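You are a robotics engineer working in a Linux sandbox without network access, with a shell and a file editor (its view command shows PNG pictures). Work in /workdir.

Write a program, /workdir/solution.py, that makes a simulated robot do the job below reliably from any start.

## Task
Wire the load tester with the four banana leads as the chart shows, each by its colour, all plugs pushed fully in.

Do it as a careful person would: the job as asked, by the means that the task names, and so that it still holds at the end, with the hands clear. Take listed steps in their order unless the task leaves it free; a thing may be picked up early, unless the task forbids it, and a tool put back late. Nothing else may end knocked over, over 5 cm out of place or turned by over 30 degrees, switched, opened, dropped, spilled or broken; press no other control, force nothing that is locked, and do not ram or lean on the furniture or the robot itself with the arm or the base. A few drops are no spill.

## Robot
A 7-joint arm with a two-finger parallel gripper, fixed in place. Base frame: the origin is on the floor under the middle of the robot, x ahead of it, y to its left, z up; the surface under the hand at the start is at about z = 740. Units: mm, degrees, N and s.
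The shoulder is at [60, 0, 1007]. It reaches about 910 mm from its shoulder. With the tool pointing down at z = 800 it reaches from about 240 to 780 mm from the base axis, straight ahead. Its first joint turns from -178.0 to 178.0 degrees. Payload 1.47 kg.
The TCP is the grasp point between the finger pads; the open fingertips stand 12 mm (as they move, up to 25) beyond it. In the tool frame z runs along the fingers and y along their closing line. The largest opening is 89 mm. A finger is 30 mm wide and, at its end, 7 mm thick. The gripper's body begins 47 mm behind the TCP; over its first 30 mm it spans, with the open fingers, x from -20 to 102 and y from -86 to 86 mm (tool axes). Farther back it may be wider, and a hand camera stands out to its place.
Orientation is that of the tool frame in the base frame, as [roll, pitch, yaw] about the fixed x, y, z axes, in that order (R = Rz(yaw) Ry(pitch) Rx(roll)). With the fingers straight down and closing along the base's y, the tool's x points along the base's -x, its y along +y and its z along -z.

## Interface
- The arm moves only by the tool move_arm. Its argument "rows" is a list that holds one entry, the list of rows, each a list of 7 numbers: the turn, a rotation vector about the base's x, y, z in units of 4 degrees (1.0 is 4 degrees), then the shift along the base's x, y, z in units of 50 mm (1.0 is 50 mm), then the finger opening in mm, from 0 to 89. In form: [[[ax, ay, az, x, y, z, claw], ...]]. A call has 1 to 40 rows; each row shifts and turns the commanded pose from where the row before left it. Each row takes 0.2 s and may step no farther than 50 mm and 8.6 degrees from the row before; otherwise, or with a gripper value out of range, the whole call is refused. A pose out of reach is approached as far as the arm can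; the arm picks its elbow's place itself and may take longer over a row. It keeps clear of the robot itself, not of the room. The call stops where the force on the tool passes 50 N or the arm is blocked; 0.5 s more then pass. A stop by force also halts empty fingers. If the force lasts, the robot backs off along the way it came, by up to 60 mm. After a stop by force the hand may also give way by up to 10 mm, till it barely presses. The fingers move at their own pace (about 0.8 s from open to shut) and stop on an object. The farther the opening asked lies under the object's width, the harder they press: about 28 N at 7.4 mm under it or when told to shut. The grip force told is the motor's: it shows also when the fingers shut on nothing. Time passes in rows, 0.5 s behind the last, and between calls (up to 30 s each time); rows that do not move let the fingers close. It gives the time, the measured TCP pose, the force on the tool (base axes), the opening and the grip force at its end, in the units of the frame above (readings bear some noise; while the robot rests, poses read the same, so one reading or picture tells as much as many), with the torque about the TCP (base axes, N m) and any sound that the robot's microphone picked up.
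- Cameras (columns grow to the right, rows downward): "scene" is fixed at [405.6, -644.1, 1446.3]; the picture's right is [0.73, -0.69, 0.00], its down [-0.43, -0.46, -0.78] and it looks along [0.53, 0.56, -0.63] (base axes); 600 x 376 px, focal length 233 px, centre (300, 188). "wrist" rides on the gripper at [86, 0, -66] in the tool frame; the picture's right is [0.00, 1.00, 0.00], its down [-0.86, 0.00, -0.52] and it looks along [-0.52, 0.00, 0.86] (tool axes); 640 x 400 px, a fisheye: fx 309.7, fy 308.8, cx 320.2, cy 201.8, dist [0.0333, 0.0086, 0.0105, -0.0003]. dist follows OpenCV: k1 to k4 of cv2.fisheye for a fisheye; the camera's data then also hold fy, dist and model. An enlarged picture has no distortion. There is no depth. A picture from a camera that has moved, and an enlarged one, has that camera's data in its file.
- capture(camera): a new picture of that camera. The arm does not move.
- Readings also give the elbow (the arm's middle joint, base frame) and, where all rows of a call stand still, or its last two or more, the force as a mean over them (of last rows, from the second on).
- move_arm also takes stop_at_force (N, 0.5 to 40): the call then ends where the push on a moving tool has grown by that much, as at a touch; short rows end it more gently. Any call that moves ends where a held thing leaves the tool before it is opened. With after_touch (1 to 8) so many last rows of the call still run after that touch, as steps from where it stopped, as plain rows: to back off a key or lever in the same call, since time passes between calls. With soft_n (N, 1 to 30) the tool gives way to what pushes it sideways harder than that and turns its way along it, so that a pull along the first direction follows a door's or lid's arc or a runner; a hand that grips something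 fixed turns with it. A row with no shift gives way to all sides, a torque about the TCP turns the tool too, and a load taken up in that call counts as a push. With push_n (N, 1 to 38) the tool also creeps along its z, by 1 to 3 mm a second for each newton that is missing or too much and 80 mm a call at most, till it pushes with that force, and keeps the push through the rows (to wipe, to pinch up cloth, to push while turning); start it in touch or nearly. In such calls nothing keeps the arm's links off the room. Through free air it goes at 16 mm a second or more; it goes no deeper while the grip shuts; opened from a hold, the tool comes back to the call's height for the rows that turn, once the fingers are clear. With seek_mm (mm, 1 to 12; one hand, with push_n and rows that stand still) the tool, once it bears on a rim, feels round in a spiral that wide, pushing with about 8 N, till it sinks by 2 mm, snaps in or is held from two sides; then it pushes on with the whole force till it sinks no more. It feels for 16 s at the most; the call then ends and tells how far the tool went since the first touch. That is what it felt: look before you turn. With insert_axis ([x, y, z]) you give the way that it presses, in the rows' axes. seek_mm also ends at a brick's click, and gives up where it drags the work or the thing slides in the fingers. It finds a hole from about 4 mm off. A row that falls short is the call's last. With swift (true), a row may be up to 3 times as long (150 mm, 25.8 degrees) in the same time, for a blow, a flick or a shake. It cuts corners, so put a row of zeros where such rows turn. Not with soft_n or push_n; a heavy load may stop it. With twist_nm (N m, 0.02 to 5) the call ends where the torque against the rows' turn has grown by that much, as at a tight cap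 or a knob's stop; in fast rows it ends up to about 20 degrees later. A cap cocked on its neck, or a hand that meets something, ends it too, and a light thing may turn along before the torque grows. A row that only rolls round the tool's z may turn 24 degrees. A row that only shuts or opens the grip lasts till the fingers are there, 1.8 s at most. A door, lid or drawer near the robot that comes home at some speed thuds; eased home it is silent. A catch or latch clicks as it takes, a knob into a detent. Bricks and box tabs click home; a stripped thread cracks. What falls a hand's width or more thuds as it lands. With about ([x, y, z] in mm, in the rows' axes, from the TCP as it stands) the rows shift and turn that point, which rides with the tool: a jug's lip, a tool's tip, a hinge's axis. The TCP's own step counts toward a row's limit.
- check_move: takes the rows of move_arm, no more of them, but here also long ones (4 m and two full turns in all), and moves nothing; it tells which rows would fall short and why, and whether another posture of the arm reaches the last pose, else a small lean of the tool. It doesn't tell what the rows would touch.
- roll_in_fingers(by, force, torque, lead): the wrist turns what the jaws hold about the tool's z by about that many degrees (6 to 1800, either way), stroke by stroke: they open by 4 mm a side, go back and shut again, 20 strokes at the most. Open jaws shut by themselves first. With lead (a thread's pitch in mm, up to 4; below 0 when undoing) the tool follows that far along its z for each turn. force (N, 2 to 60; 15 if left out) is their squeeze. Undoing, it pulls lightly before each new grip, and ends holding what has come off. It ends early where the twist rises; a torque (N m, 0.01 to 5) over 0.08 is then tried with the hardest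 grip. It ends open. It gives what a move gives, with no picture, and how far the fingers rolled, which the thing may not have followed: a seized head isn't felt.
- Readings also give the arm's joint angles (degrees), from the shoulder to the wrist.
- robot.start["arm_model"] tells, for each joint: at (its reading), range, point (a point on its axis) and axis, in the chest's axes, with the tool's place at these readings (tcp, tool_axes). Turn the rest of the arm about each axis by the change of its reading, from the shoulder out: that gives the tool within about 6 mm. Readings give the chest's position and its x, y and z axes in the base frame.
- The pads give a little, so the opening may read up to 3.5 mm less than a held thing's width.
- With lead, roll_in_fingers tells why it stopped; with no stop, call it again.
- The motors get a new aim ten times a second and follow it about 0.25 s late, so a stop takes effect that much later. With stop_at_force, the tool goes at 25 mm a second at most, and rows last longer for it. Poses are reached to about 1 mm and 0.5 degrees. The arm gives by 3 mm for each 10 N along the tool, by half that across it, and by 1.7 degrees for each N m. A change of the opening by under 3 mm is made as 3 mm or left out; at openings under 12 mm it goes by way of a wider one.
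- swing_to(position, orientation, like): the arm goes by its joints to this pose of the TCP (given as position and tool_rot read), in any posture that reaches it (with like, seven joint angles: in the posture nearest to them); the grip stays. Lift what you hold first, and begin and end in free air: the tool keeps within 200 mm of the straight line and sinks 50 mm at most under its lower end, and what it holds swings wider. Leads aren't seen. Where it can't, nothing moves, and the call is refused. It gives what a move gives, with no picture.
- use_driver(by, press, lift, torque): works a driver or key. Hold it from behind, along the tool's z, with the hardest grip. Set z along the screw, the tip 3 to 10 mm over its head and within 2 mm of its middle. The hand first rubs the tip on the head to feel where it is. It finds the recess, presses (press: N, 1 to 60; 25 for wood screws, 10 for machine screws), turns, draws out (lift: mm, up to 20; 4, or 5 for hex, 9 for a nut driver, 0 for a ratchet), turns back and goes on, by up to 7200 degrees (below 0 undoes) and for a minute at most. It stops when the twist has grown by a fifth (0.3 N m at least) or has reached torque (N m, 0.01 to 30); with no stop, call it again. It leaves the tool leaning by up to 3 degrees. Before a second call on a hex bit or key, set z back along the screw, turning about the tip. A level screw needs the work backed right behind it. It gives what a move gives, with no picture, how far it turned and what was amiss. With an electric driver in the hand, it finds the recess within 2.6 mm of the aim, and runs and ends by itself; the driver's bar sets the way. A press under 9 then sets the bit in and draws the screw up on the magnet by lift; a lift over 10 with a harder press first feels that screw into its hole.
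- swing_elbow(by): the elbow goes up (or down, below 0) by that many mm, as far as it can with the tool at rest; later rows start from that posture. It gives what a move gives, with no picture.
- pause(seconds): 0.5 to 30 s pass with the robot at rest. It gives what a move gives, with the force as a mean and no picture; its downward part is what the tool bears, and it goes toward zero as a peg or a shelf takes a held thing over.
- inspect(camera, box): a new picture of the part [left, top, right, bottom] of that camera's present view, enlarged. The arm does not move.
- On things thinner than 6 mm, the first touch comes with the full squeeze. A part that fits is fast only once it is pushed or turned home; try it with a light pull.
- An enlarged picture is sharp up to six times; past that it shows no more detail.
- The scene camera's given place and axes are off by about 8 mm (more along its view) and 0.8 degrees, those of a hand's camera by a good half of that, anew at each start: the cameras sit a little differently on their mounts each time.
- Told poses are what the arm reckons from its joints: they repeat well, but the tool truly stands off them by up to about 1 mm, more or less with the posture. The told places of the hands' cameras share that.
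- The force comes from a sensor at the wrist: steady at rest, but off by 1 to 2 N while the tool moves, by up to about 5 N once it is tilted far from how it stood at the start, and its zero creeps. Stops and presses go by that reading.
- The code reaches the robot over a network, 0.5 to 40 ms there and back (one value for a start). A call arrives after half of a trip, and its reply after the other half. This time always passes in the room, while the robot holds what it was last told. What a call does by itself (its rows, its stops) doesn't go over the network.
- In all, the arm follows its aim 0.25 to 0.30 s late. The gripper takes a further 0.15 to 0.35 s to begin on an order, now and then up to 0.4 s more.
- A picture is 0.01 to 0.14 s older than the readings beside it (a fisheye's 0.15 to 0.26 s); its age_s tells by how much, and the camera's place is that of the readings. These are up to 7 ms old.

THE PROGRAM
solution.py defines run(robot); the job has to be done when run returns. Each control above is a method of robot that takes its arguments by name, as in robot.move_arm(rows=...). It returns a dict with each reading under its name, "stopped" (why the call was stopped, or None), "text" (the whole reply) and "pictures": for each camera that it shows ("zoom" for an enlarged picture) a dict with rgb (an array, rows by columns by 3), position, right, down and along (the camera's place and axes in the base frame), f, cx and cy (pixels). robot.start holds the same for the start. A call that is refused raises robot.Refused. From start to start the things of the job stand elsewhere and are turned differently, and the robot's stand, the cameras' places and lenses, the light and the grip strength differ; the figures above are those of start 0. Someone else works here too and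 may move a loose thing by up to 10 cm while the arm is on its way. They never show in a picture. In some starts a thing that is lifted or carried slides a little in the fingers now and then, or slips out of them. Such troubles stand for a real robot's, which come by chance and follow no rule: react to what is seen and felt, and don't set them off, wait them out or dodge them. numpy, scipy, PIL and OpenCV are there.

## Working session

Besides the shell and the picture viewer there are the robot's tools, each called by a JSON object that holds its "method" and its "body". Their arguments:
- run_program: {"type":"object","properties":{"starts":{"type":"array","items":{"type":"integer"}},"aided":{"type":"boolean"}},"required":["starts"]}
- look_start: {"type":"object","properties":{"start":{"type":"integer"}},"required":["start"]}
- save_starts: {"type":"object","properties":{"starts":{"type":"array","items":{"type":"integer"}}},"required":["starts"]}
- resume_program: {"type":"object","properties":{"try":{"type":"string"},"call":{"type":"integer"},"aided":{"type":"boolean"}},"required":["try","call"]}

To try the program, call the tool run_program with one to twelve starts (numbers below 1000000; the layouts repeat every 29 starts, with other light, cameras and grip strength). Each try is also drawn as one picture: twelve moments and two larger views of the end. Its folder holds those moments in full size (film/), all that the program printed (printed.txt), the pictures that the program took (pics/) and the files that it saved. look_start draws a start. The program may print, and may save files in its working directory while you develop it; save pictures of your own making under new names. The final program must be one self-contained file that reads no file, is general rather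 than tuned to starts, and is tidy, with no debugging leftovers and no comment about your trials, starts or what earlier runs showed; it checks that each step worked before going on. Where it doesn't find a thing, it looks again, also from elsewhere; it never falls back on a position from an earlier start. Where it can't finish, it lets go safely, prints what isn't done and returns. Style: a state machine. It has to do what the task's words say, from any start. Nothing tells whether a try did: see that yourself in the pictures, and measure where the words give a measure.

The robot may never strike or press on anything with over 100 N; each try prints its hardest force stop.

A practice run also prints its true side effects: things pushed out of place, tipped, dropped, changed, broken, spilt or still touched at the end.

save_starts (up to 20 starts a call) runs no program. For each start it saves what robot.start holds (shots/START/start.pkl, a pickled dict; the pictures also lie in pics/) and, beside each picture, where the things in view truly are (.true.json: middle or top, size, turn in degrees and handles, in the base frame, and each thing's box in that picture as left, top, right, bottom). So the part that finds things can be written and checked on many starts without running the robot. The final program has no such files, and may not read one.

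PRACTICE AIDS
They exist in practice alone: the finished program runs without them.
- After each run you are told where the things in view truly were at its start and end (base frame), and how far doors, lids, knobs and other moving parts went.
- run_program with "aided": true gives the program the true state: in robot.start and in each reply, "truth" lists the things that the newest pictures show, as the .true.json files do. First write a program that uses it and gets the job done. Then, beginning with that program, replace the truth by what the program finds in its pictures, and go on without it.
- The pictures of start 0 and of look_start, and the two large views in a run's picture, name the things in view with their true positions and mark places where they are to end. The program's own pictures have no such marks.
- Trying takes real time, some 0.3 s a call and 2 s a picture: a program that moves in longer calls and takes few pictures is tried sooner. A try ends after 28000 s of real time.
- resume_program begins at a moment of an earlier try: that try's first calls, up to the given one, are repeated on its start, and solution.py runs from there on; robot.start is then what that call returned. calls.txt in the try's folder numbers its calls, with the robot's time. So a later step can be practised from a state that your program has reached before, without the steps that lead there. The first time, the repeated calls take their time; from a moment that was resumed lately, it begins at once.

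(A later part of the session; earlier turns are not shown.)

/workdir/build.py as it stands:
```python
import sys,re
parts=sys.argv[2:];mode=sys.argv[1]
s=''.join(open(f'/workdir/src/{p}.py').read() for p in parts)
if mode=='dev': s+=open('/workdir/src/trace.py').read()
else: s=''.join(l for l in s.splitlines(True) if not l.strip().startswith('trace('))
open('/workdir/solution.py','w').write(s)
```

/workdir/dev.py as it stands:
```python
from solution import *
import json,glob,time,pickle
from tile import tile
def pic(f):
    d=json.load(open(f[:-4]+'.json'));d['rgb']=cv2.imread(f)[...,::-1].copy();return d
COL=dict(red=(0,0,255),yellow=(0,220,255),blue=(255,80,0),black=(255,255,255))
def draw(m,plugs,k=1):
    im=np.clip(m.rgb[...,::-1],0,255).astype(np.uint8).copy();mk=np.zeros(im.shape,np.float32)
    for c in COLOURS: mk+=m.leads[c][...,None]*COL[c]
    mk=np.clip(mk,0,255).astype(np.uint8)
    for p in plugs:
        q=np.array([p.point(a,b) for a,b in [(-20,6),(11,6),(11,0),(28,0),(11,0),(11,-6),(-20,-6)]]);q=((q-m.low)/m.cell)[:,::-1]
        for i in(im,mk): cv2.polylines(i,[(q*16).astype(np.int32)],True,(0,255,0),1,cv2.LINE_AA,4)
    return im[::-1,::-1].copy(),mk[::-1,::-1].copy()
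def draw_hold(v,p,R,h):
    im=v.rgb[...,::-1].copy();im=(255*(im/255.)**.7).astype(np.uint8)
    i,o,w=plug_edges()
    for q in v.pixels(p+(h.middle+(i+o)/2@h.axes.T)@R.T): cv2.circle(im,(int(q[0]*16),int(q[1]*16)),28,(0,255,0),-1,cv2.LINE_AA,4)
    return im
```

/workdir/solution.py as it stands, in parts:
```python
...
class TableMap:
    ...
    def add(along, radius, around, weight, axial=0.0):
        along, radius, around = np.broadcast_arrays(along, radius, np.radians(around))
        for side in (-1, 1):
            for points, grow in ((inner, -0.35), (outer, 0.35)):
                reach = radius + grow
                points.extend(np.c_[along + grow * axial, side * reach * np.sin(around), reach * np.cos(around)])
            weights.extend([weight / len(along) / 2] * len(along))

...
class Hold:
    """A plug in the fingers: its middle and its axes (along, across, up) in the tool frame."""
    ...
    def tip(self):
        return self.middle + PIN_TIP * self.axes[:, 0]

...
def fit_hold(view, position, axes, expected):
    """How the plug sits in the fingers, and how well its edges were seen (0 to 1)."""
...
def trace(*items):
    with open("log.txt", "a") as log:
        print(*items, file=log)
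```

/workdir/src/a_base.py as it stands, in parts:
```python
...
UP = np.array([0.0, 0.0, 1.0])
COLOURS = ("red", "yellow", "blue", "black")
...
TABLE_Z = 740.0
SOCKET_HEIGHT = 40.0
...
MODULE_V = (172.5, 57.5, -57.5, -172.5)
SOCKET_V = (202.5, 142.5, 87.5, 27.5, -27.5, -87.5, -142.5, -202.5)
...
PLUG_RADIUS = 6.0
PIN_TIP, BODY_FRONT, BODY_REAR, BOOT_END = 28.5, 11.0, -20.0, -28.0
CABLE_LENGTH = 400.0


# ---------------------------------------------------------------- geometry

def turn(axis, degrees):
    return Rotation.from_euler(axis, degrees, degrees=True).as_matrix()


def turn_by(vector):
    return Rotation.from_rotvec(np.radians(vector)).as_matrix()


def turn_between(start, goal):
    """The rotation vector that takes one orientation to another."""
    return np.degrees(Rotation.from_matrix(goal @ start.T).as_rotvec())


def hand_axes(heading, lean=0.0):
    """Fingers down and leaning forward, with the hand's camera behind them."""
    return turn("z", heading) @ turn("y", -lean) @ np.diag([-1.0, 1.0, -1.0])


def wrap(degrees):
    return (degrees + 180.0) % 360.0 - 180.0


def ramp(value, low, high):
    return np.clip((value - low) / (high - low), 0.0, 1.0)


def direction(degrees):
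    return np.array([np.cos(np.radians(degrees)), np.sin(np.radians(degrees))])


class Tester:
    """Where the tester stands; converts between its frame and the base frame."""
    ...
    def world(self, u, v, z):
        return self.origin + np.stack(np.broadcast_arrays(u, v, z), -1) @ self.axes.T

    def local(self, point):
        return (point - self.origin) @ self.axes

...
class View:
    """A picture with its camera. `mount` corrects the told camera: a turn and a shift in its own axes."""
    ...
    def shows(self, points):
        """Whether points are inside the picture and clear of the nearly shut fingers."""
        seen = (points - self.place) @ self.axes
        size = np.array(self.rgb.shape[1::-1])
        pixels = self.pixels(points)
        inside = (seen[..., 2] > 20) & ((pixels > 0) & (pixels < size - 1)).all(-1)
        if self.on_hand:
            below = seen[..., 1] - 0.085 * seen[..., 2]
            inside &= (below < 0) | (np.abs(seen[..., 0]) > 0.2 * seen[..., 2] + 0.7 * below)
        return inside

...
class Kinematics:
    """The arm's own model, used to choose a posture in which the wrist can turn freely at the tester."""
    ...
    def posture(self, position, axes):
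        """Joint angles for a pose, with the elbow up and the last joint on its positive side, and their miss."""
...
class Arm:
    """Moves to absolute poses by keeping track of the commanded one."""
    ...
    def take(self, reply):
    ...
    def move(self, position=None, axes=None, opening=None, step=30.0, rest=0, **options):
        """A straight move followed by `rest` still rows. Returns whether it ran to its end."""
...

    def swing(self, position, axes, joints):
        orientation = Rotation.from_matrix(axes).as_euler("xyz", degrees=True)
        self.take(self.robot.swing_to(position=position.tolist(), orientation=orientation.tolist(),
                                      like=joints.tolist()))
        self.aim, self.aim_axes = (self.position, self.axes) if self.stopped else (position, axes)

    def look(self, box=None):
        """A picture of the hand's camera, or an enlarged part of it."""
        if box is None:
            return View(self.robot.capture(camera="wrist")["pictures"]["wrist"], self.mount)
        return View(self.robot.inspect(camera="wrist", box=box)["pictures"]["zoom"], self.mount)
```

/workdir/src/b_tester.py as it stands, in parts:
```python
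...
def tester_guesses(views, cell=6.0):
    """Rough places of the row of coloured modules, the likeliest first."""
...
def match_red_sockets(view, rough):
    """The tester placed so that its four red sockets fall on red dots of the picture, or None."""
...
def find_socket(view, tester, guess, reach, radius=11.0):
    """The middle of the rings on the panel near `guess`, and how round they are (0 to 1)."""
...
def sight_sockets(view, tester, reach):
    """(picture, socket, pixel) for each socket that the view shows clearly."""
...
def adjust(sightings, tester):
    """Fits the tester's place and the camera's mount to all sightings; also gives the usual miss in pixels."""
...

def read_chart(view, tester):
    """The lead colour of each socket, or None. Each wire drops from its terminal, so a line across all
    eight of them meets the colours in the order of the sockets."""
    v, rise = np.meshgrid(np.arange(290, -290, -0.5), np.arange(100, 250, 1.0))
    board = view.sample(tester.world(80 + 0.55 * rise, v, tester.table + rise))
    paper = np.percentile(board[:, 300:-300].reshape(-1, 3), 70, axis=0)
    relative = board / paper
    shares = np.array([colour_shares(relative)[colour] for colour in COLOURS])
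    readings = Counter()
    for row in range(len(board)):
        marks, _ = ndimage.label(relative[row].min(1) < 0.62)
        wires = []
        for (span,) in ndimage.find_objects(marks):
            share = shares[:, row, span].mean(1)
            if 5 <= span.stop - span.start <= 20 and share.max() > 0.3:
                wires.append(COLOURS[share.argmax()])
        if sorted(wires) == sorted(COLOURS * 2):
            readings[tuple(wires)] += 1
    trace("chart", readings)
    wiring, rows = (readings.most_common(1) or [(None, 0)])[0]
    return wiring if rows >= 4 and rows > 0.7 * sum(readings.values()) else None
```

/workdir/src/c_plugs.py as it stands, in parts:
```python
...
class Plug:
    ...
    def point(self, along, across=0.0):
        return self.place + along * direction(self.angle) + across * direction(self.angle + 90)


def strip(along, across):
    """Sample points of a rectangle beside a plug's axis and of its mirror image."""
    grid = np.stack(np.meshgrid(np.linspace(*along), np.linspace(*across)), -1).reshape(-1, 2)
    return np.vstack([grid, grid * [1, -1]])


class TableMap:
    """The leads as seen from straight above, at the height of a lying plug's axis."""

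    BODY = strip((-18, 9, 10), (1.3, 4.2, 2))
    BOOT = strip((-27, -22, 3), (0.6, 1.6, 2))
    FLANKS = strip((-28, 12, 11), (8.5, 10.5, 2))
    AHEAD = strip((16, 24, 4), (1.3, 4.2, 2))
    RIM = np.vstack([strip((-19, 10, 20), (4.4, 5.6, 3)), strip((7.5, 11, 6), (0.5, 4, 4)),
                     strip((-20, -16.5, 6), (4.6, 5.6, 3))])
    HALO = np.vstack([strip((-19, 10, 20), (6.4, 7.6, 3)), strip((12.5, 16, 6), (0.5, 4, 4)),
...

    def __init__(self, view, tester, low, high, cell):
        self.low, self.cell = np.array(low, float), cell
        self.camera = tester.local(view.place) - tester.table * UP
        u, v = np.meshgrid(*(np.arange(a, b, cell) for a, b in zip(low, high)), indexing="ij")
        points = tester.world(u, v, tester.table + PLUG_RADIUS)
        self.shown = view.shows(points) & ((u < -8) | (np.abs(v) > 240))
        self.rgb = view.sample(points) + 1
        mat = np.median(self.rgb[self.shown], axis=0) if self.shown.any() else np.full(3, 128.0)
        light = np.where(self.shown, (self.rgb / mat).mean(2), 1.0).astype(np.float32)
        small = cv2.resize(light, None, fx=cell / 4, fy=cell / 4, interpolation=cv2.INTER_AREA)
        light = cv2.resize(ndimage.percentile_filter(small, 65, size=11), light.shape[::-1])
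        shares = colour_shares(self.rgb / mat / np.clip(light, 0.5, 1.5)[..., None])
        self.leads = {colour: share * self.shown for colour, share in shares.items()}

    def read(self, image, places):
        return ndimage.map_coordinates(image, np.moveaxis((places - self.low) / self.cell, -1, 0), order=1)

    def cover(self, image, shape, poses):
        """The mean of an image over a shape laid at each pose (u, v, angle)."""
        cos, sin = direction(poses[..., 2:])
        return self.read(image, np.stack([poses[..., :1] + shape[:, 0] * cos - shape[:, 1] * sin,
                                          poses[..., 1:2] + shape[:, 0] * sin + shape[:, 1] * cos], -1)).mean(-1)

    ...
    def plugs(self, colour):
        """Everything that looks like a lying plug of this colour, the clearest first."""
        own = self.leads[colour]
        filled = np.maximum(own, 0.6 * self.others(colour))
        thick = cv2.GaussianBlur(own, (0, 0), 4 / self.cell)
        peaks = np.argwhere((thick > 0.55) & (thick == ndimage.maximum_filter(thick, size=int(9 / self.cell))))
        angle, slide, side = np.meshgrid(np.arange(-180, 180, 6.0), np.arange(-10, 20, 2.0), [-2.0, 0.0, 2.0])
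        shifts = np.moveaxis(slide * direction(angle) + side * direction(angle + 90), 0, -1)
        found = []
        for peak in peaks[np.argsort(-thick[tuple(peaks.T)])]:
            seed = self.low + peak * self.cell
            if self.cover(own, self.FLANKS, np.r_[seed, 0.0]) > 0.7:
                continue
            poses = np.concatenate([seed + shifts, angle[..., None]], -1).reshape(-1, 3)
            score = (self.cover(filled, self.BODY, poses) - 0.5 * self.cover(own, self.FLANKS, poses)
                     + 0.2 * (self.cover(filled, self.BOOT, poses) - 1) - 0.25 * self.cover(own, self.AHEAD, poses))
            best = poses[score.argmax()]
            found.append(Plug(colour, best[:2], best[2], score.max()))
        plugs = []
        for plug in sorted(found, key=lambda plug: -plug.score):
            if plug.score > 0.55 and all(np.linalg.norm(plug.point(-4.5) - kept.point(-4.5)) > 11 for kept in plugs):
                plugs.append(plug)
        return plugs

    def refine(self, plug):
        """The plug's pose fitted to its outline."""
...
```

View /workdir/v/x.png

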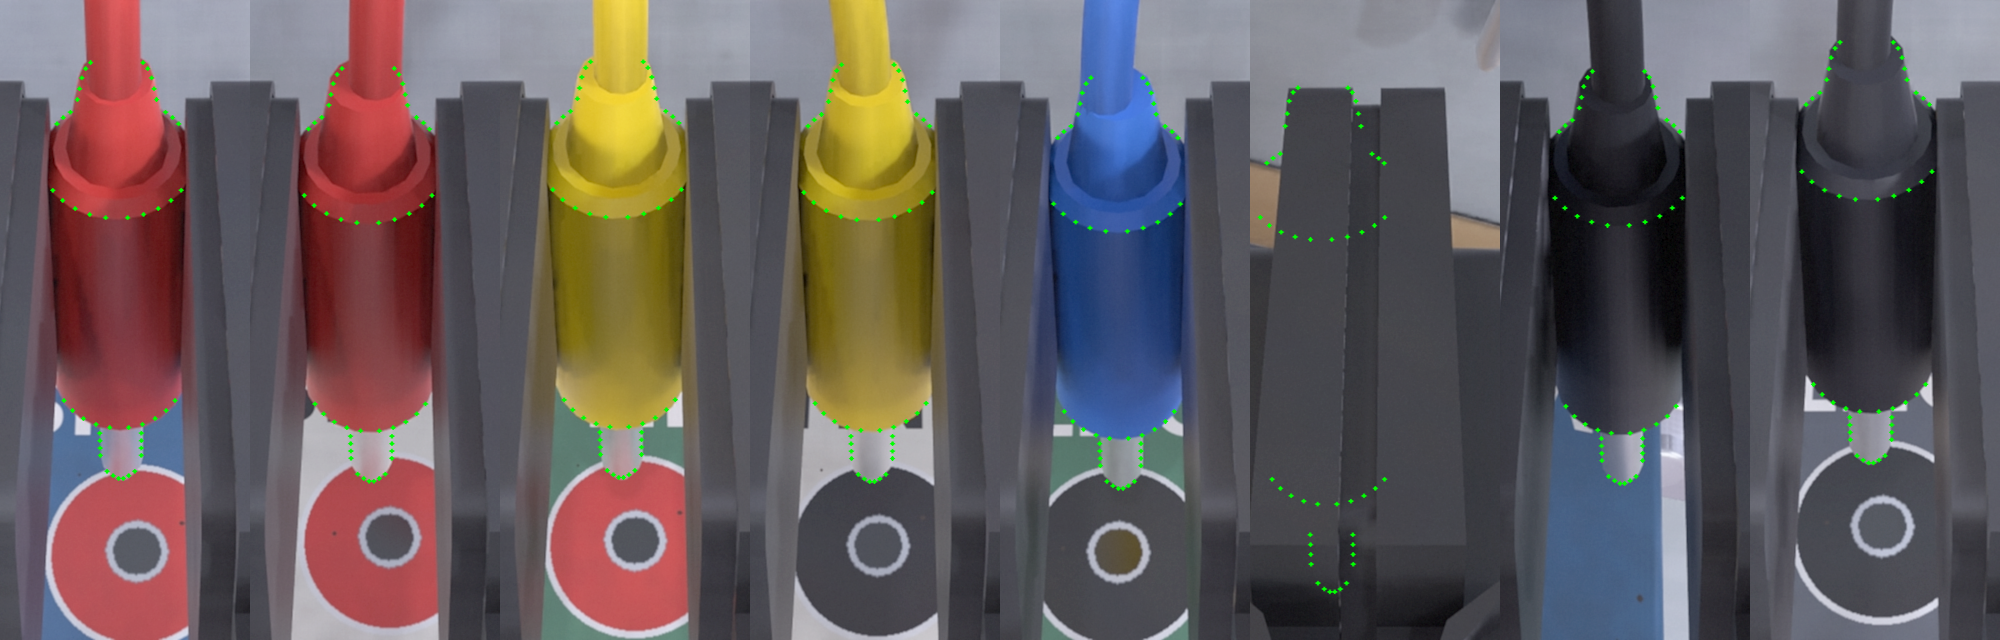

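```bash
cd /workdir; python3 - <<'E'
import re
p='src/a_base.py';s=open(p).read()
s=s.replace("seen[..., 1] - 0.085 * seen[..., 2]","seen[..., 1] - 0.11 * seen[..., 2]")
s=s.replace('''    def swing(self,''','''    def settle(self, position, axes):
        """Moves to a pose and trims the command until the arm reads that pose."""
        self.move(position, axes, step=15, rest=1)
        for _ in range(3):
            if self.stopped or np.linalg.norm(position - self.position) < 0.45:
                break
            self.move(self.aim + 0.8 * (position - self.position),
                      turn_by(0.8 * turn_between(self.axes, axes)) @ self.aim_axes, rest=1)

    def swing(self,''')
s=s.replace("CABLE_LENGTH = 400.0\n","""CABLE_LENGTH = 400.0

# The hand.
FINGER_REACH = 25.4      # from the TCP to the tips of the nearly shut fingers
FINGER_HALF_WIDTH = 15.0
HAND_OUTLINE = np.array([[22.0, 60.0], [22.0, -60.0], [-106.0, 60.0], [-106.0, -60.0]])
READY_OPENING = 20.0
GRASP_AT = -9.5          # where along a plug the fingers take it
""")
open(p,'w').write(s)
p='src/c_plugs.py';s=open(p).read()
s=s.replace('''        return self.place + along * direction(self.angle) + across * direction(self.angle + 90)
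''','''        return self.place + along * direction(self.angle) + across * direction(self.angle + 90)

    def distance(self, points):
        """How near points come to the stretch of the plug that the fingers need."""
        along, across = offsets(points, self.point(GRASP_AT), self.angle)
        return np.hypot(np.maximum(np.abs(along) - FINGER_HALF_WIDTH + 10, 0), across).min(initial=np.inf)


def offsets(points, place, angle):
    return (points - place) @ direction(angle), (points - place) @ direction(angle + 90)


def count_within(points, place, angle, half_length, half_width):
    along, across = offsets(points, place, angle)
    return np.count_nonzero((np.abs(along) < half_length) & (np.abs(across) < half_width))
''')
s=s.replace('''    """The leads as seen from straight above, at the height of a lying plug's axis."""''','''    """The leads as seen from straight above, drawn at a height over the table."""''')
s=s.replace("def __init__(self, view, tester, low, high, cell):","def __init__(self, view, tester, low, high, cell, height=PLUG_RADIUS):")
s=s.replace("self.camera = tester.local(view.place) - tester.table * UP","self.camera = tester.local(view.place) - (tester.table + height) * UP")
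s=s.replace("points = tester.world(u, v, tester.table + PLUG_RADIUS)","points = tester.world(u, v, tester.table + height)")
s=s.replace('''        self.leads = {colour: share * self.shown for colour, share in shares.items()}
''','''        self.leads = {colour: self.thin_parts(share * self.shown) for colour, share in shares.items()}

    def thin_parts(self, share):
        """Drops specks and things far too broad for a lead."""
        broad = ndimage.uniform_filter(share, int(36 / self.cell), mode="nearest") > 0.8
        blobs, _ = ndimage.label(share > 0.3)
        keep = np.bincount(blobs.ravel()) * self.cell ** 2 > 20
        return share * keep[blobs] * ~ndimage.maximum_filter(broad, int(44 / self.cell))
''')
s=s.replace('''            if self.cover(own, self.FLANKS, np.r_[seed, 0.0]) > 0.7:
                continue
''','')
s+='''
    def obstacles(self, colour, plug, raised):
        """Where the lead of a colour may be, leaving out `plug` itself. Its height is not seen, so each dot gives
        several places along its line of sight; a `raised` lead hangs from a socket."""
        dots = self.low + self.cell * np.argwhere(self.leads[colour] > 0.5)
        along, across = offsets(dots, plug.place, plug.angle)
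        beside = (along > -45) & (along < 17) & (np.abs(across) < 10.5)
        if colour == plug.colour:
            dots = dots[~beside]
        elif colour == "black":
            dots = dots[~(beside & ((np.abs(across) > 4) | (along < BODY_REAR) | (along > BODY_FRONT)))]
        lowest = np.interp(dots[:, :1], [-130, -50], [-4, 25 if raised else -4])
        highest = np.interp(dots[:, :1], [-230, -90], [6, 36 if raised else 6])
        return np.vstack([dots - (dots - self.camera[:2]) * height / self.camera[2]
                          for height in np.linspace(lowest, highest, 3)])

    def seat_gap(self, colour, socket):
        """How far the plug in a socket stands out, from where its shoulder is; None if no plug is there."""
        middles = SOCKET_V[socket] + np.arange(-4, 4.1, 0.25)
        poses = np.c_[np.full_like(middles, -22.0), middles, np.zeros_like(middles)]
        own = self.leads[colour]
        body = self.cover(own, strip((-6, 6, 7), (2.5, 5.5, 4)), poses)
        middle = middles[np.argmax(body - self.cover(own, strip((-6, 6, 7), (6.5, 9.5, 4)), poses))]
        if body.max() < 0.4:
            return None
        gaps = np.arange(-3, 18, 0.25)
        poses = np.c_[BODY_REAR - BODY_FRONT - gaps, np.full_like(gaps, middle), np.zeros_like(gaps)]
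        step = (self.cover(own, strip((0.25, 6, 12), (4.3, 5.1, 3)), poses)
                - self.cover(own, strip((-6, -0.25, 12), (4.3, 5.1, 3)), poses))
        trace("seat", socket, colour, "body", body.max().round(2), "side", middle - SOCKET_V[socket], "gap", gaps[step.argmax()], "step", step.max().round(2))
        return gaps[step.argmax()]
'''
open(p,'w').write(s)
E
cat > src/e_plan.py <<'E'


# ---------------------------------------------------------------- planning

def cable_course(ends):
    """The likely course of a cable between its ends, each a place and the way in which the cable leaves it."""
    (start, out), (end, back) = ends if len(ends) == 2 else ends * 2
    t = np.linspace(0, 1, 80)[:, None]
    for reach in np.arange(60, 330, 15):
        course = ((1 - t) ** 3 * start + 3 * t * (1 - t) ** 2 * (start + reach * out)
                  + 3 * t ** 2 * (1 - t) * (end + reach * back) + t ** 3 * end)
        if np.linalg.norm(np.diff(course, axis=0), axis=1).sum() > 0.95 * CABLE_LENGTH:
            break
    return course


def next_move(loose, wiring, filled, clearances, failures):
    """The (plug, socket) to do first, in the order that buries and drags the fewest loose plugs.
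    `clearances` gives for each plug how near each lead now lies to it."""
    def socket_end(socket):
        return np.array([BOOT_END - BODY_FRONT, SOCKET_V[socket]]), direction(180)

    @lru_cache(None)
    def course(colour, moves):
        sockets = [s for s in filled if wiring[s] == colour] + list(dict(moves).values())
        lying = [plug for i, plug in enumerate(loose) if plug.colour == colour and i not in dict(moves)]
        return cable_course([socket_end(s) for s in sockets]
                            + [(plug.point(BOOT_END), -direction(plug.angle)) for plug in lying])

    @lru_cache(None)
    def burial(i, colour, moves):
        if not moves:
            return ramp(clearances[i][colour], 30, 14)
        return ramp(loose[i].distance(course(colour, moves)[:60 if colour == loose[i].colour else None]), 34, 14)

    @lru_cache(None)
    def effort(i, socket, own_moves):
        place = socket_end(socket)[0]
        drag = sum(1.5 * ramp(np.linalg.norm(plug.place - place), 180, 330) for k, plug in enumerate(loose)
                   if k != i and plug.colour == loose[i].colour and not own_moves)
        return drag + 0.3 * (np.linalg.norm(loose[i].place - place) / 300) ** 2

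    @lru_cache(None)
    def best(moves):
        by_colour = {colour: frozenset(m for m in moves if wiring[m[1]] == colour) for colour in COLOURS}
        options = []
        for i, socket in itertools.product(range(len(loose)), range(len(wiring))):
            colour = loose[i].colour
            if wiring[socket] == colour and socket not in filled and not any(i == k or socket == s for k, s in moves):
                cost = sum(burial(i, *lead) for lead in by_colour.items()) + effort(i, socket, by_colour[colour])
                cost += 0.0 if moves else 0.4 * failures[colour]
                options.append((cost + best(moves | {(i, socket)})[0], [(i, socket)] + best(moves | {(i, socket)})[1]))
        return min(options, default=(0.0, []))

    cost, moves = best(frozenset())
    trace("plan", round(cost, 2), [(loose[i].colour, int(loose[i].place[1]), s) for i, s in moves])
    return loose[moves[0][0]], moves[0][1]


def landing_offset(obstacles, place, angle, room, variant):
    """Where beside a buried plug the shut fingers can come down, to sweep the cables off it from there."""
    options = []
    for along, across in itertools.product(np.arange(-48, 49, 12), np.arange(-36, 37, 4)):
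        offset = along * direction(angle) + across * direction(angle + 90)
        if room(place + offset):
            hits = count_within(obstacles, place + offset, angle, FINGER_HALF_WIDTH + 3, 10)
            options.append((30 * np.log1p(hits) + np.hypot(along, across) - 0.2 * along, tuple(offset)))
    distinct = []
    for _, offset in sorted(options):
        if all(np.linalg.norm(np.subtract(offset, other)) > 20 for other in distinct):
            distinct.append(offset)
    return np.array(distinct[variant % min(3, len(distinct))] if distinct else (0.0, 0.0))
E
cat > src/f_job.py <<'E'


# ---------------------------------------------------------------- the job

class Job:
    """A state machine: each state does one step, checks it and returns the next state."""

    MAX_PICKS = 36
    LOOKOUTS = ((-120, 0, 260), (-200, 0, 280), (-120, 170, 200), (-120, -170, 200))

    def __init__(self, robot):
        self.robot = robot
        self.arm = Arm(robot)
        self.kinematics = Kinematics(robot.start)
        self.tester = None
        self.sightings = []
        self.wiring = None
        self.filled = set()            # sockets that hold a plug
        self.home = set()              # sockets whose plug was seen fully in
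        self.snapped = set()
        self.presses = Counter()
        self.failures = Counter()
        self.picks = 0
        self.overview = None
        self.plug = self.socket = self.hold = self.gap = self.hole = None
        self.table_felt = None
        self.rim_hits = 0

    def run(self):
        state = self.find_tester
        try:
            while state:
                trace("==", state.__name__)
                state = state()
        except self.robot.Refused as refusal:
            print("A move was refused:", refusal)
            self.let_go()
        self.report()

    # ---- helpers

    def pose(self, place, height, angle=0.0, lean=0.0):
        """A pose of the TCP at a place (u, v) and a height over the table."""
        return (self.tester.world(*place, self.tester.table + height),
                hand_axes(self.tester.heading + angle, lean))

    def rise(self, height):
        lift = self.tester.table + height - self.arm.position[2]
        if lift > 5:
            self.arm.move(self.arm.position + lift * UP, step=25)

    def travel(self, place, height, angle=0.0, lean=0.0):
        """Goes to a pose above the tester's height, from wherever the hand is."""
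        self.rise(120)
        self.arm.move(*self.pose(place, height, angle, lean), opening=READY_OPENING, step=45, rest=1)

    def has_room(self, place, angle):
        """Whether the hand can reach down to the table here, turned so, clear of the tester and its plugs."""
        cos, sin = direction(angle)
        if place[0] + (HAND_OUTLINE @ [cos, -sin]).max() > -4:
            return False
        plugged = np.array([(u, SOCKET_V[s]) for s in self.filled for u in (-10, -20, -30)]).reshape(-1, 2)
        x, y, _ = self.tester.world(*place, 0.0) - self.kinematics.point[1]
        wrist_turn = wrap(self.tester.heading - np.degrees(np.arctan2(y, x))) + angle
        return wrist_turn > -13 and angle < 176 and not count_within(plugged, place, angle, 21, 25)

    def lean_to_reach(self, place, angle):
        for lean in (5.0, 9.0, 13.0):
            if self.kinematics.posture(*self.pose(place, 45, angle, lean))[1] < 0.5:
                break
        return lean

    def grasp_angles(self, plug):
        """The hand's angle for a plug and whether it takes the plug the wrong way round; None if there is no room.
        Closing fingers turn a plug that lies askew between them."""
        options = []
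        for reverse, skew in itertools.product((False, True), np.arange(-40, 41, 4)):
            angle = (plug.angle + 180 * reverse + skew + 90) % 360 - 90
            if self.has_room(plug.point(GRASP_AT), angle):
                options.append((abs(skew) + 36 * reverse, angle, reverse))
        return min(options)[1:] if options else None

    def obstacles(self, table, plug):
        return {colour: table.obstacles(colour, plug, any(self.wiring[s] == colour for s in self.filled))
                for colour in COLOURS}

    def holding(self):
        return 9.5 < self.arm.width < 13.5

    def failed(self, reason):
        """Counts a failed try at the present plug and starts over with empty fingers."""
        trace("FAILED", self.plug.colour, reason)
        self.failures[self.plug.colour] += 1
        self.arm.move(self.arm.position, opening=max(READY_OPENING, self.arm.opening), rest=2)
        return self.survey

    def aim_tip(self, target):
        """The pose that holds the plug square to the panel with its tip at a point."""
        axes = self.tester.axes @ self.hold.axes.T
        return target - axes @ self.hold.tip(), axes

    def tip_depth(self):
        return self.tester.local(self.arm.position + self.arm.axes @ self.hold.tip())[0]

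    def push_step(self, advance, load, axes):
        """One step into the panel that gives way sideways and makes up for the arm's sag."""
        inward = self.tester.axes[:, 0]
        sideways = load - inward * (load @ inward)
        self.arm.move(self.arm.aim + advance * (inward + 0.2 * UP) + 0.3 * sideways,
                      turn_by(0.7 * turn_between(self.arm.axes, axes)) @ self.arm.aim_axes, rest=2)

    def push_home(self, zero, axes, deepest, strongest):
        """Pushes until the plug snaps in and sits on its stop. Tells "home", "rim" or "short"."""
        inward = self.tester.axes[:, 0]
        outcome = "short"
        for _ in range(45):
            load = self.arm.force - zero
            push, depth = -load @ inward, self.tip_depth()
            trace("  push", self.tester.local(self.arm.position + self.arm.axes @ self.hold.tip()).round(1), (load @ self.tester.axes).round(1))
            if self.arm.snapped:
                self.push_step(2.0, load, axes)
                trace("  push", self.tester.local(self.arm.position + self.arm.axes @ self.hold.tip()).round(1), ((self.arm.force - zero) @ self.tester.axes).round(1))
                self.snapped.add(self.socket)
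                outcome = "home"
                break
            if push > 8 and depth < 3.2 or push > 18 and depth < 6:
                outcome = "rim"
                break
            if push > strongest or depth > deepest:
                break
            self.push_step(2.2 if push < 6 else 1.8, load, axes)
        self.arm.move(self.arm.position + 0.5 * inward, axes, rest=2)
        return outcome

    def let_go(self):
        try:
            self.arm.move(self.arm.position, self.arm.axes, opening=max(READY_OPENING, self.arm.opening), rest=4)
            if self.tester:
                self.rise(200)
        except self.robot.Refused as refusal:
            print("Could not lift the hand:", refusal)

    def report(self):
        if self.wiring is None:
            print("Not done: the " + ("chart could not be read." if self.tester else "tester was not found."))
            return
        for socket, colour in enumerate(self.wiring):
            if socket not in self.home:
                state = "was not seen fully in" if socket in self.filled else "is not plugged in"
                print(f"Not done: the {colour} plug for socket {socket + 1} from the left {state}.")
        if len(self.home) == len(self.wiring):
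            print("All eight plugs are fully in.")

    # ---- states

    def find_tester(self):
        """Guesses the tester's place from afar and confirms it from above; looks around if that fails."""
        pictures = self.robot.start["pictures"]
        views = [View(pictures["scene"], on_hand=False), View(pictures["wrist"])]
        tried = []
        for bearing in (45, 0, 90, -45, 135, -90):
            rough = next(guess for guess in tester_guesses(views)
                         if all(np.linalg.norm(guess.origin - origin) > 30 for origin in tried))
            tried.append(rough.origin)
            if self.swing_to(rough.world(-190.0, 0.0, TABLE_Z + 340), hand_axes(rough.heading, 10)):
                views.append(self.arm.look())
                tester = match_red_sockets(views[-1], rough)
                self.sightings = sight_sockets(views[-1], tester, 7) if tester else []
                if len(self.sightings) >= 5:
                    self.tester = adjust(self.sightings, tester)[0]
                    return self.read_chart
            if self.swing_to(np.r_[420 * direction(bearing), TABLE_Z + 380], hand_axes(bearing + 20, 10)):
                views.append(self.arm.look())
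        return None

    def swing_to(self, position, axes):
        joints, miss = self.kinematics.posture(position, axes)
        if miss > 2:
            return False
        try:
            self.arm.swing(position, axes, joints)
        except self.robot.Refused:
            return False
        return self.arm.move(opening=READY_OPENING, rest=4)

    def read_chart(self):
        for place, height, lean in (((-100, 0), 300, 33), ((-70, 0), 320, 30), ((-110, 40), 330, 28)):
            self.travel(place, height, lean=lean)
            self.wiring = read_wiring(self.arm.look([130, 90, 510, 270]), self.tester)
            if self.wiring:
                return self.calibrate
        return None

    def calibrate(self):
        """Sights the sockets from several sides, which fixes both the tester and the camera's mount."""
        for place, height, angle, lean in (((-90, 0), 140, 0, 20), ((-60, -20), 135, 0, -8),
                                           ((-60, -20), 135, 70, 0), ((-60, -20), 135, -10, 5)):
            self.travel(place, height, angle, lean)
            self.sightings += sight_sockets(self.arm.look(), self.tester, 7)
            self.tester, self.arm.mount, miss = adjust(self.sightings, self.tester)
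            trace("FIT", [*self.tester.origin[:2].round(2), round(self.tester.heading, 3), round(self.tester.table, 2)], self.arm.mount.round(3).tolist(), round(miss, 2))
        return self.survey if miss < 1.5 else self.leave

    def survey(self):
        """Finds the loose plugs and picks the one to do next."""
        wanted = Counter(colour for socket, colour in enumerate(self.wiring) if socket not in self.filled)
        self.picks += 1
        if not wanted or self.picks > self.MAX_PICKS:
            return self.verify
        for number in range(len(self.LOOKOUTS)):
            u, v, height = self.LOOKOUTS[number]
            self.travel((u, v), height, lean=-10)
            if abs(self.arm.joints[2]) > 55:
                self.arm.raise_elbow()
            self.overview = TableMap(self.arm.look(), self.tester, (-400, -400), (30, 400), 1.0)
            loose = [plug for colour, count in wanted.items() for plug in self.overview.plugs(colour)[:count]]
            trace("loose", [(p.colour, p.place.round().tolist(), round(p.angle), round(p.score, 2)) for p in loose])
            loose = [plug for plug in loose if self.grasp_angles(plug)]
            if loose:
                clearances = [{colour: plug.distance(dots) for colour, dots in self.obstacles(self.overview, plug).items()}
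                              for plug in loose]
                self.plug, self.socket = next_move(loose, self.wiring, self.filled, clearances, self.failures)
                return self.grasp
        return self.verify

    def look_closely(self):
        """Measures the chosen plug from near by; gives the cables around it, or None if it is gone."""
        angle, _ = self.grasp_angles(self.plug)
        place = self.plug.point(-5) + 15 * direction(angle)
        lean = self.lean_to_reach(self.plug.point(GRASP_AT), angle) - 5
        self.travel(place - 2 * lean * direction(angle), 125, angle, lean)
        table = TableMap(self.arm.look([190, 20, 450, 280]), self.tester, self.plug.place - 75, self.plug.place + 75, 0.5)
        near = [plug for plug in table.plugs(self.plug.colour) if np.linalg.norm(plug.place - self.plug.place) < 25]
        if not near:
            return None
        self.plug = table.refine(min(near, key=lambda plug: np.linalg.norm(plug.place - self.plug.place)))
        trace("plug", self.plug.colour, self.plug.place.round(1), round(self.plug.angle, 1), round(self.plug.score, 2))
        return np.vstack(list(self.obstacles(table, self.plug).values()))

    def grasp(self):
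        """Takes the plug by its body, first sweeping aside cables that lie over it."""
        arm = self.arm
        obstacles = self.look_closely()
        if obstacles is None or not self.grasp_angles(self.plug):
            return self.failed("not there")
        angle, reverse = self.grasp_angles(self.plug)
        place = self.plug.point(GRASP_AT)
        lean = self.lean_to_reach(place, angle)
        opening = READY_OPENING + 34 * abs(np.sin(np.radians(angle - self.plug.angle)))
        tips = FINGER_REACH * np.cos(np.radians(lean)) + FINGER_HALF_WIDTH * np.sin(np.radians(lean))
        place = place - 20 * np.sin(np.radians(lean)) * direction(angle)
        over_plug = tips + 2 * PLUG_RADIUS + 1.2
        offset = np.zeros(2)
        hits = count_within(obstacles, place, angle, FINGER_HALF_WIDTH + 2, opening / 2 + 8)
        trace("grasp angle", round(angle, 1), "reverse", reverse, "lean", lean, "opening", round(opening), "hits", hits)
        if hits > 12:
            offset = landing_offset(obstacles, place, angle, lambda spot: self.has_room(spot, angle),
                                    self.failures[self.plug.colour])
            trace("SWEEP", offset.round())
            arm.move(*self.pose(place + offset, tips + 65, angle, lean), opening=0.0, rest=3)
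            arm.move(*self.pose(place + offset, over_plug, angle, lean), step=5, stop_at_force=5)
            arm.move(self.pose(place, arm.position[2] - self.tester.table)[0], step=4, stop_at_force=10)
            arm.move(opening=opening, rest=4)
        else:
            arm.move(*self.pose(place, tips + 65, angle, lean), opening=opening)
            arm.move(*self.pose(place, over_plug + 2, angle, lean), step=12)
        arm.settle(*self.pose(place, over_plug + 1, angle, lean))
        arm.move(arm.aim - 20 * UP, step=2, stop_at_force=3)
        stand = arm.position[2] - tips - self.tester.table
        trace("stand", round(stand, 2))
        if stand > 5.5:
            return self.failed("landed on something")
        self.table_felt = self.tester.table + (stand if stand < 2.2 else 0.0)
        arm.move(arm.position + (1.0 if stand < 2.2 else 0.3) * UP)
        arm.move(opening=0.0, rest=3)
        if not self.holding():
            return self.failed(f"width {arm.width}")
        level = turn("z", self.tester.heading + angle + 180 * reverse)
        middle = self.tester.world(*self.plug.point(GRASP_AT), self.table_felt + PLUG_RADIUS) - GRASP_AT * level[:, 0]
        self.hold = Hold(arm.axes.T @ (middle - arm.position) * [1, 0, 1], arm.axes.T @ level)
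        self.rim_hits = 0
        if hits > 12:
            back = min(60.0, 25 - min(0.0, offset @ level[:2, 0]), place[0] + 210)
            arm.move(arm.aim + 8 * UP - max(back, 0.0) * level[:, 0], step=10)
        return self.set_down if reverse or stand >= 2.2 or lean > 10 else self.carry

    def carry(self):
        """Lifts the plug over the others and brings it before its socket."""
        arm = self.arm
        socket = self.tester.socket(self.socket)
        inward = self.tester.axes[:, 0]
        position, axes = self.aim_tip(socket - 32 * inward + 24 * UP)
        for goal, turned, step in ((np.r_[arm.aim[:2], position[2]], None, 15), (position, axes, 20)):
            if not (arm.move(goal, turned, step=step) and self.holding()):
                return self.set_down if self.holding() else self.lost
        return self.align

    def lost(self):
        return self.failed("the plug slipped out")

    def align(self):
        """Sees pin and socket in one picture through the gap between the fingers."""
        arm = self.arm
        socket = self.tester.socket(self.socket) + (self.table_felt - self.tester.table) * UP
        for standoff in (17, 20, 15):
            arm.move(*self.aim_tip(socket - standoff * self.tester.axes[:, 0]), step=10, rest=2)
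            if not self.holding():
                return self.lost
            view = arm.look([260, 240, 380, 360])
            hold, clarity = fit_hold(view, arm.position, arm.axes, self.hold)
            hole, roundness = find_socket(view, self.tester, socket, 4, 5.0)
            trace("ALIGN", self.socket, "tip", self.tester.local(arm.position + arm.axes @ hold.tip()).round(1), "hole", self.tester.local(hole).round(1), round(roundness, 2), "felt z", socket[2].round(1), "hold", hold.middle.round(1))
            if clarity < 0.6:
                continue
            tipped = np.linalg.norm(turn_between(self.hold.axes, hold.axes))
            self.hold = hold
            lean = np.degrees(np.arcsin(hold.axes[2, 0]))
            trace("lean", round(lean, 1), "front", round(hold.middle @ hold.axes[:, 0], 1))
            if not -2 < lean < 17 or not 5.5 < hold.middle @ hold.axes[:, 0] - 20 * hold.axes[2, 0] < 19:
                break
            if roundness > 0.5 and tipped < 3:
                self.hole = hole if self.rim_hits else np.r_[hole[:2], 0.7 * socket[2] + 0.3 * hole[2]]
                self.sight = arm.axes.T @ (view.place - arm.position)
                return self.insert
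        self.failures[self.plug.colour] += 1
        return self.set_down

    def insert(self):
        """Leads the pin into the hole and pushes it home."""
        arm = self.arm
        inward = self.tester.axes[:, 0]
        position, axes = self.aim_tip(self.hole - 4 * inward)
        arm.settle(position, axes)
        arm.move(rest=3)
        zero = arm.force
        arm.move(arm.aim + 9 * inward, step=1.5, stop_at_force=3)
        if self.rim_hits >= 2 and self.tip_depth() < 3:
            arm.move(rest=3, push_n=5, seek_mm=4, insert_axis=inward.tolist())
            arm.move(axes=axes)
        arm.move(rest=2)
        if not self.holding():
            return self.lost
        outcome = self.push_home(zero, axes, deepest=23, strongest=34)
        trace("OUTCOME", self.socket, outcome)
        if outcome != "rim":
            return self.release
        # The tip lies on the panel, which tells how far along its line of sight it is.
        ray = self.hold.tip() - self.sight
        correction = np.clip(self.tip_depth(), -6, 6) / (inward @ arm.axes @ ray)
        self.hold = Hold(self.hold.middle - correction * ray, self.hold.axes)
        arm.move(arm.aim - 10 * inward, step=4)
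        self.rim_hits += 1
        if self.rim_hits <= 3:
            return self.align
        self.failures[self.plug.colour] += 1
        return self.set_down

    def release(self):
        self.arm.move(opening=READY_OPENING, rest=3)
        self.arm.move(self.arm.aim + 50 * UP - 8 * self.tester.axes[:, 0], step=15)
        self.filled.add(self.socket)
        return self.survey if self.socket in self.snapped else self.check_seat

    def set_down(self):
        """Lays a badly held plug on a free spot, pointing at the panel, to take it anew."""
        arm = self.arm
        reverse = self.hold.axes[0, 0] > 0
        here = self.tester.local(arm.position)[:2]
        leads = self.obstacles(self.overview, self.plug)
        dots = np.vstack(list(leads.values()))
        spots = []
        for u, v, angle in itertools.product(range(-170, -69, 15), range(-230, 231, 10), (0, 20, -12)):
            turned = (angle + 180 * reverse + 90) % 360 - 90
            spot = np.array([u, v], float)
            if np.linalg.norm(spot - here) < 150 and self.has_room(spot, turned) and self.has_room(spot, angle):
                hits = count_within(dots, spot + 8 * direction(angle), angle, 32, 24)
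                far = max(0.0, np.linalg.norm(self.tester.world(u, v, 0.0)) - 700)
                spots.append((25 * np.log1p(hits) + 0.4 * np.linalg.norm(spot - here) + abs(angle) + far, u, v, turned))
        _, u, v, turned = min(spots, default=(0, min(here[0], -80), here[1], 175 * reverse))
        trace("SET DOWN", u, v, turned)
        lean = np.clip(np.degrees(np.arcsin(self.hold.axes[2, 0])) * (-1 if reverse else 1), 0, 13)
        if here[0] > -60:
            arm.move(arm.aim - 10 * self.tester.axes[:, 0], step=10)
        self.rise(80)
        arm.move(*self.pose((u, v), 80, turned, lean), step=20)
        if self.holding():
            arm.move(self.pose((u, v), 42)[0], step=10)
            arm.move(self.pose((u, v), 26)[0], step=2, stop_at_force=3)
            arm.move(arm.position + UP, opening=READY_OPENING, rest=4)
        return self.survey

    def seat_gaps(self, sockets):
        """How far the plugs in neighbouring sockets stand out, seen from above."""
        v = np.mean([SOCKET_V[socket] for socket in sockets])
        self.travel((-25, v), 140, lean=3)
        table = TableMap(self.arm.look([225, 60, 415, 250]), self.tester, (-75, v - 55), (0, v + 55), 0.25, SOCKET_HEIGHT)
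        return {socket: table.seat_gap(self.wiring[socket], socket) for socket in sockets}

    def judge_seat(self, socket, gap):
        """Books a socket as home or empty; tells whether its plug needs a further push."""
        if gap is None:
            self.filled.discard(socket)
            self.snapped.discard(socket)
        elif gap < (2.6 if socket in self.snapped else 1.5 if self.presses[socket] else -9):
            self.home.add(socket)
        elif self.presses[socket] < 3:
            self.socket, self.gap = socket, gap
            return True
        return False

    def check_seat(self):
        pending = self.judge_seat(self.socket, self.seat_gaps([self.socket])[self.socket])
        return self.press_home if pending else self.survey

    def press_home(self):
        """Takes the plug by its boot, so that the fingers push on its shoulder and cannot slide."""
        arm = self.arm
        self.presses[self.socket] += 1
        level = hand_axes(0, 5).T
        self.hold = Hold(level @ [FINGER_HALF_WIDTH - BODY_REAR + 1.5, 0, 0] + [0, 0, 17], level)
        inward = self.tester.axes[:, 0]
        depth = PIN_TIP - BODY_FRONT - self.gap
        position, axes = self.aim_tip(self.tester.socket(self.socket) + depth * inward)
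        arm.move(position + 60 * UP, axes)
        arm.move(position, step=5, stop_at_force=8)
        arm.settle(position, axes)
        arm.move(rest=3)
        zero = arm.force
        arm.move(opening=0.0, rest=3)
        trace("PRESS width", arm.width)
        outcome = self.push_home(zero, axes, deepest=26, strongest=28 + 6 * min(self.presses[self.socket], 2))
        trace("PRESS outcome", outcome)
        arm.move(opening=READY_OPENING, rest=3)
        arm.move(arm.aim + 50 * UP - 8 * inward, step=15)
        return self.check_seat

    def verify(self):
        """Looks at every plug in the panel once more."""
        count = len(self.filled)
        self.home.clear()
        for module in range(len(MODULE_V)):
            sockets = [socket for socket in (2 * module, 2 * module + 1) if socket in self.filled]
            for socket, gap in (self.seat_gaps(sockets) if sockets else {}).items():
                if self.judge_seat(socket, gap):
                    return self.press_home
        return self.survey if len(self.filled) < count else self.leave

    def leave(self):
        self.travel((-130, 0), 270)
        return None


def run(robot):
    Job(robot).run()
E
sed -i 's/def read_chart(view, tester)/def read_wiring(view, tester)/' src/b_tester.py
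python3 - <<'E'
p='/workdir/src/a_base.py';s=open(p).read()
s=s.replace('''    def look(self,''','''    def raise_elbow(self):
        self.take(self.robot.swing_elbow(by=300))
        trace("ELBOW", self.joints, self.position)

    def look(self,''')
open(p,'w').write(s)
E
cat > b.sh <<'E'
cd /workdir; python3 build.py ${1:-dev} a_base b_tester c_plugs d_held e_plan f_job && python3 -c "import solution"
E
sh b.sh; python3 - <<'E'
import sys;sys.path.insert(0,'/workdir')
from dev import *
import solution;solution.trace=print
T=json.load(open('testers.json'))
W=('black', 'red', 'red', 'yellow', 'black', 'blue', 'blue', 'yellow')
for r in ['runs/012_start0','runs/012_start4','runs/012_start11']:
    st=json.load(open(r+'/state.json'));t=Tester(*st['tester']);mount=np.array(st['mount'])
    f=sorted(glob.glob(r+'/pics/*wrist.png'))[-1];t0=time.time()
    m=TableMap(View(pic(f),mount),t,(-400,-400),(30,400),1.0)
    L=[p for c in COLOURS for p in m.plugs(c)];print(len(L),time.time()-t0)
    cl=[{c:p.distance(m.obstacles(c,p,False)) for c in COLOURS} for p in L]
    print([(p.colour,int(p.place[1]),int(p.place[0]),int(min(c.values()))) for p,c in zip(L,cl)])
    next_move(L,W,set(),cl,Counter());print(time.time()-t0)
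E
```

```text
8 0.3104548454284668
[('red', 91, -51, 29), ('red', 39, -56, 29), ('yellow', -193, -51, 29), ('yellow', -141, -53, 29), ('blue', 221, -102, 29), ('blue', 170, -90, 29), ('black', -16, -64, 29), ('black', -67, -59, 29)]
plan 3.09 [('red', 91, 1), ('red', 39, 2), ('yellow', -193, 7), ('yellow', -141, 3), ('blue', 221, 5), ('blue', 170, 6), ('black', -16, 4), ('black', -67, 0)]
0.40702223777770996
8 0.3320953845977783
[('red', 15, -121, 30), ('red', 59, -97, 30), ('yellow', -175, -74, 29), ('yellow', -225, -81, 30), ('blue', 185, -67, 21), ('blue', 224, -71, 25), ('black', -105, -62, 29), ('black', -54, -68, 30)]
plan 3.13 [('yellow', -225, 7), ('black', -105, 4), ('blue', 224, 5), ('red', 59, 1), ('red', 15, 2), ('yellow', -175, 3), ('blue', 185, 6), ('black', -54, 0)]
0.426255464553833
8 0.2615032196044922
[('red', 5, -48, 29), ('red', 56, -53, 29), ('yellow', -191, -95, 31), ('yellow', -241, -84, 31), ('blue', 158, -118, 29), ('blue', 204, -142, 12), ('black', -41, -92, 30), ('black', -92, -101, 30)]
plan 3.14 [('yellow', -191, 7), ('black', -92, 4), ('blue', 204, 5), ('blue', 158, 6), ('red', 56, 1), ('red', 5, 2), ('yellow', -241, 3), ('black', -41, 0)]
0.35598254203796387
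```

```bash
cd /workdir; python3 - <<'E'
p='src/f_job.py';s=open(p).read()
s=s.replace("loose = [plug for colour, count in wanted.items() for plug in self.overview.plugs(colour)[:count]]","loose = [self.overview.refine(plug) for colour, count in wanted.items()\n                     for plug in self.overview.plugs(colour)[:count]]")
open(p,'w').write(s)
p='src/c_plugs.py';s=open(p).read()
s=s.replace("(np.abs(across) < 10.5)","(np.abs(across) < 11.5)")
open(p,'w').write(s)
E
sh b.sh
```

```text
(no output)
```

{"method": "run_program", "body": {"starts": [0]}}

```text
start 0: the program ran to its end; ended at 601 s after 466 calls; force stops 0; side effects: none; picture: runs/013_start0/film.png
truly, at the start (base frame, mm): blue banana lead middle [279.0, 287.0, 743.0]; blue banana plug middle [321.0, 405.0, 746.0], turned 148.0 degrees; blue banana plug middle [365.0, 377.0, 746.0], turned 148.0 degrees; red banana lead middle [370.0, 250.0, 743.0]; red banana plug middle [448.0, 348.0, 746.0], turned 130.0 degrees; red banana plug middle [481.0, 308.0, 746.0], turned 130.0 degrees; black banana lead middle [460.0, 151.0, 743.0]; black banana plug middle [516.0, 263.0, 746.0], turned 142.0 degrees; black banana plug middle [556.0, 231.0, 746.0], turned 142.0 degrees; yellow banana lead middle [547.0, 76.0, 743.0]; yellow banana plug middle [612.0, 183.0, 746.0], turned 137.0 degrees; yellow banana plug middle [650.0, 147.0, 746.0], turned 137.0 degrees; brass thumb nut middle [115.0, 433.0, 752.0], turned 135.0 degrees; orange terminal plug middle [170.0, 516.0, 759.0], turned 135.0 degrees; blue capacitor middle [211.0, 557.0, 772.0], turned 135.0 degrees; brass thumb nut middle [73.0, 476.0, 752.0], turned 135.0 degrees
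truly, at the end (base frame, mm): blue banana lead middle [555.0, 138.0, 771.0]; blue banana plug middle [604.0, 251.0, 780.0], turned 135.0 degrees; blue banana plug middle [642.0, 212.0, 780.0], turned -45.0 degrees; red banana lead middle [371.0, 313.0, 761.0]; red banana plug middle [441.0, 413.0, 780.0], turned 135.0 degrees; red banana plug middle [480.0, 374.0, 780.0], turned 135.0 degrees; black banana lead middle [473.0, 187.0, 751.0]; black banana plug middle [561.0, 293.0, 780.0], turned 135.0 degrees; black banana plug middle [565.0, 234.0, 746.0], turned 146.0 degrees; yellow banana lead middle [529.0, 175.0, 763.0]; yellow banana plug middle [522.0, 332.0, 780.0], turned 136.0 degrees; yellow banana plug middle [685.0, 169.0, 780.0], turned 135.0 degrees; wiring chart middle [680.0, 451.0, 873.0], turned -45.0 degrees
Not done: the black plug for socket 1 from the left is not plugged in.
```

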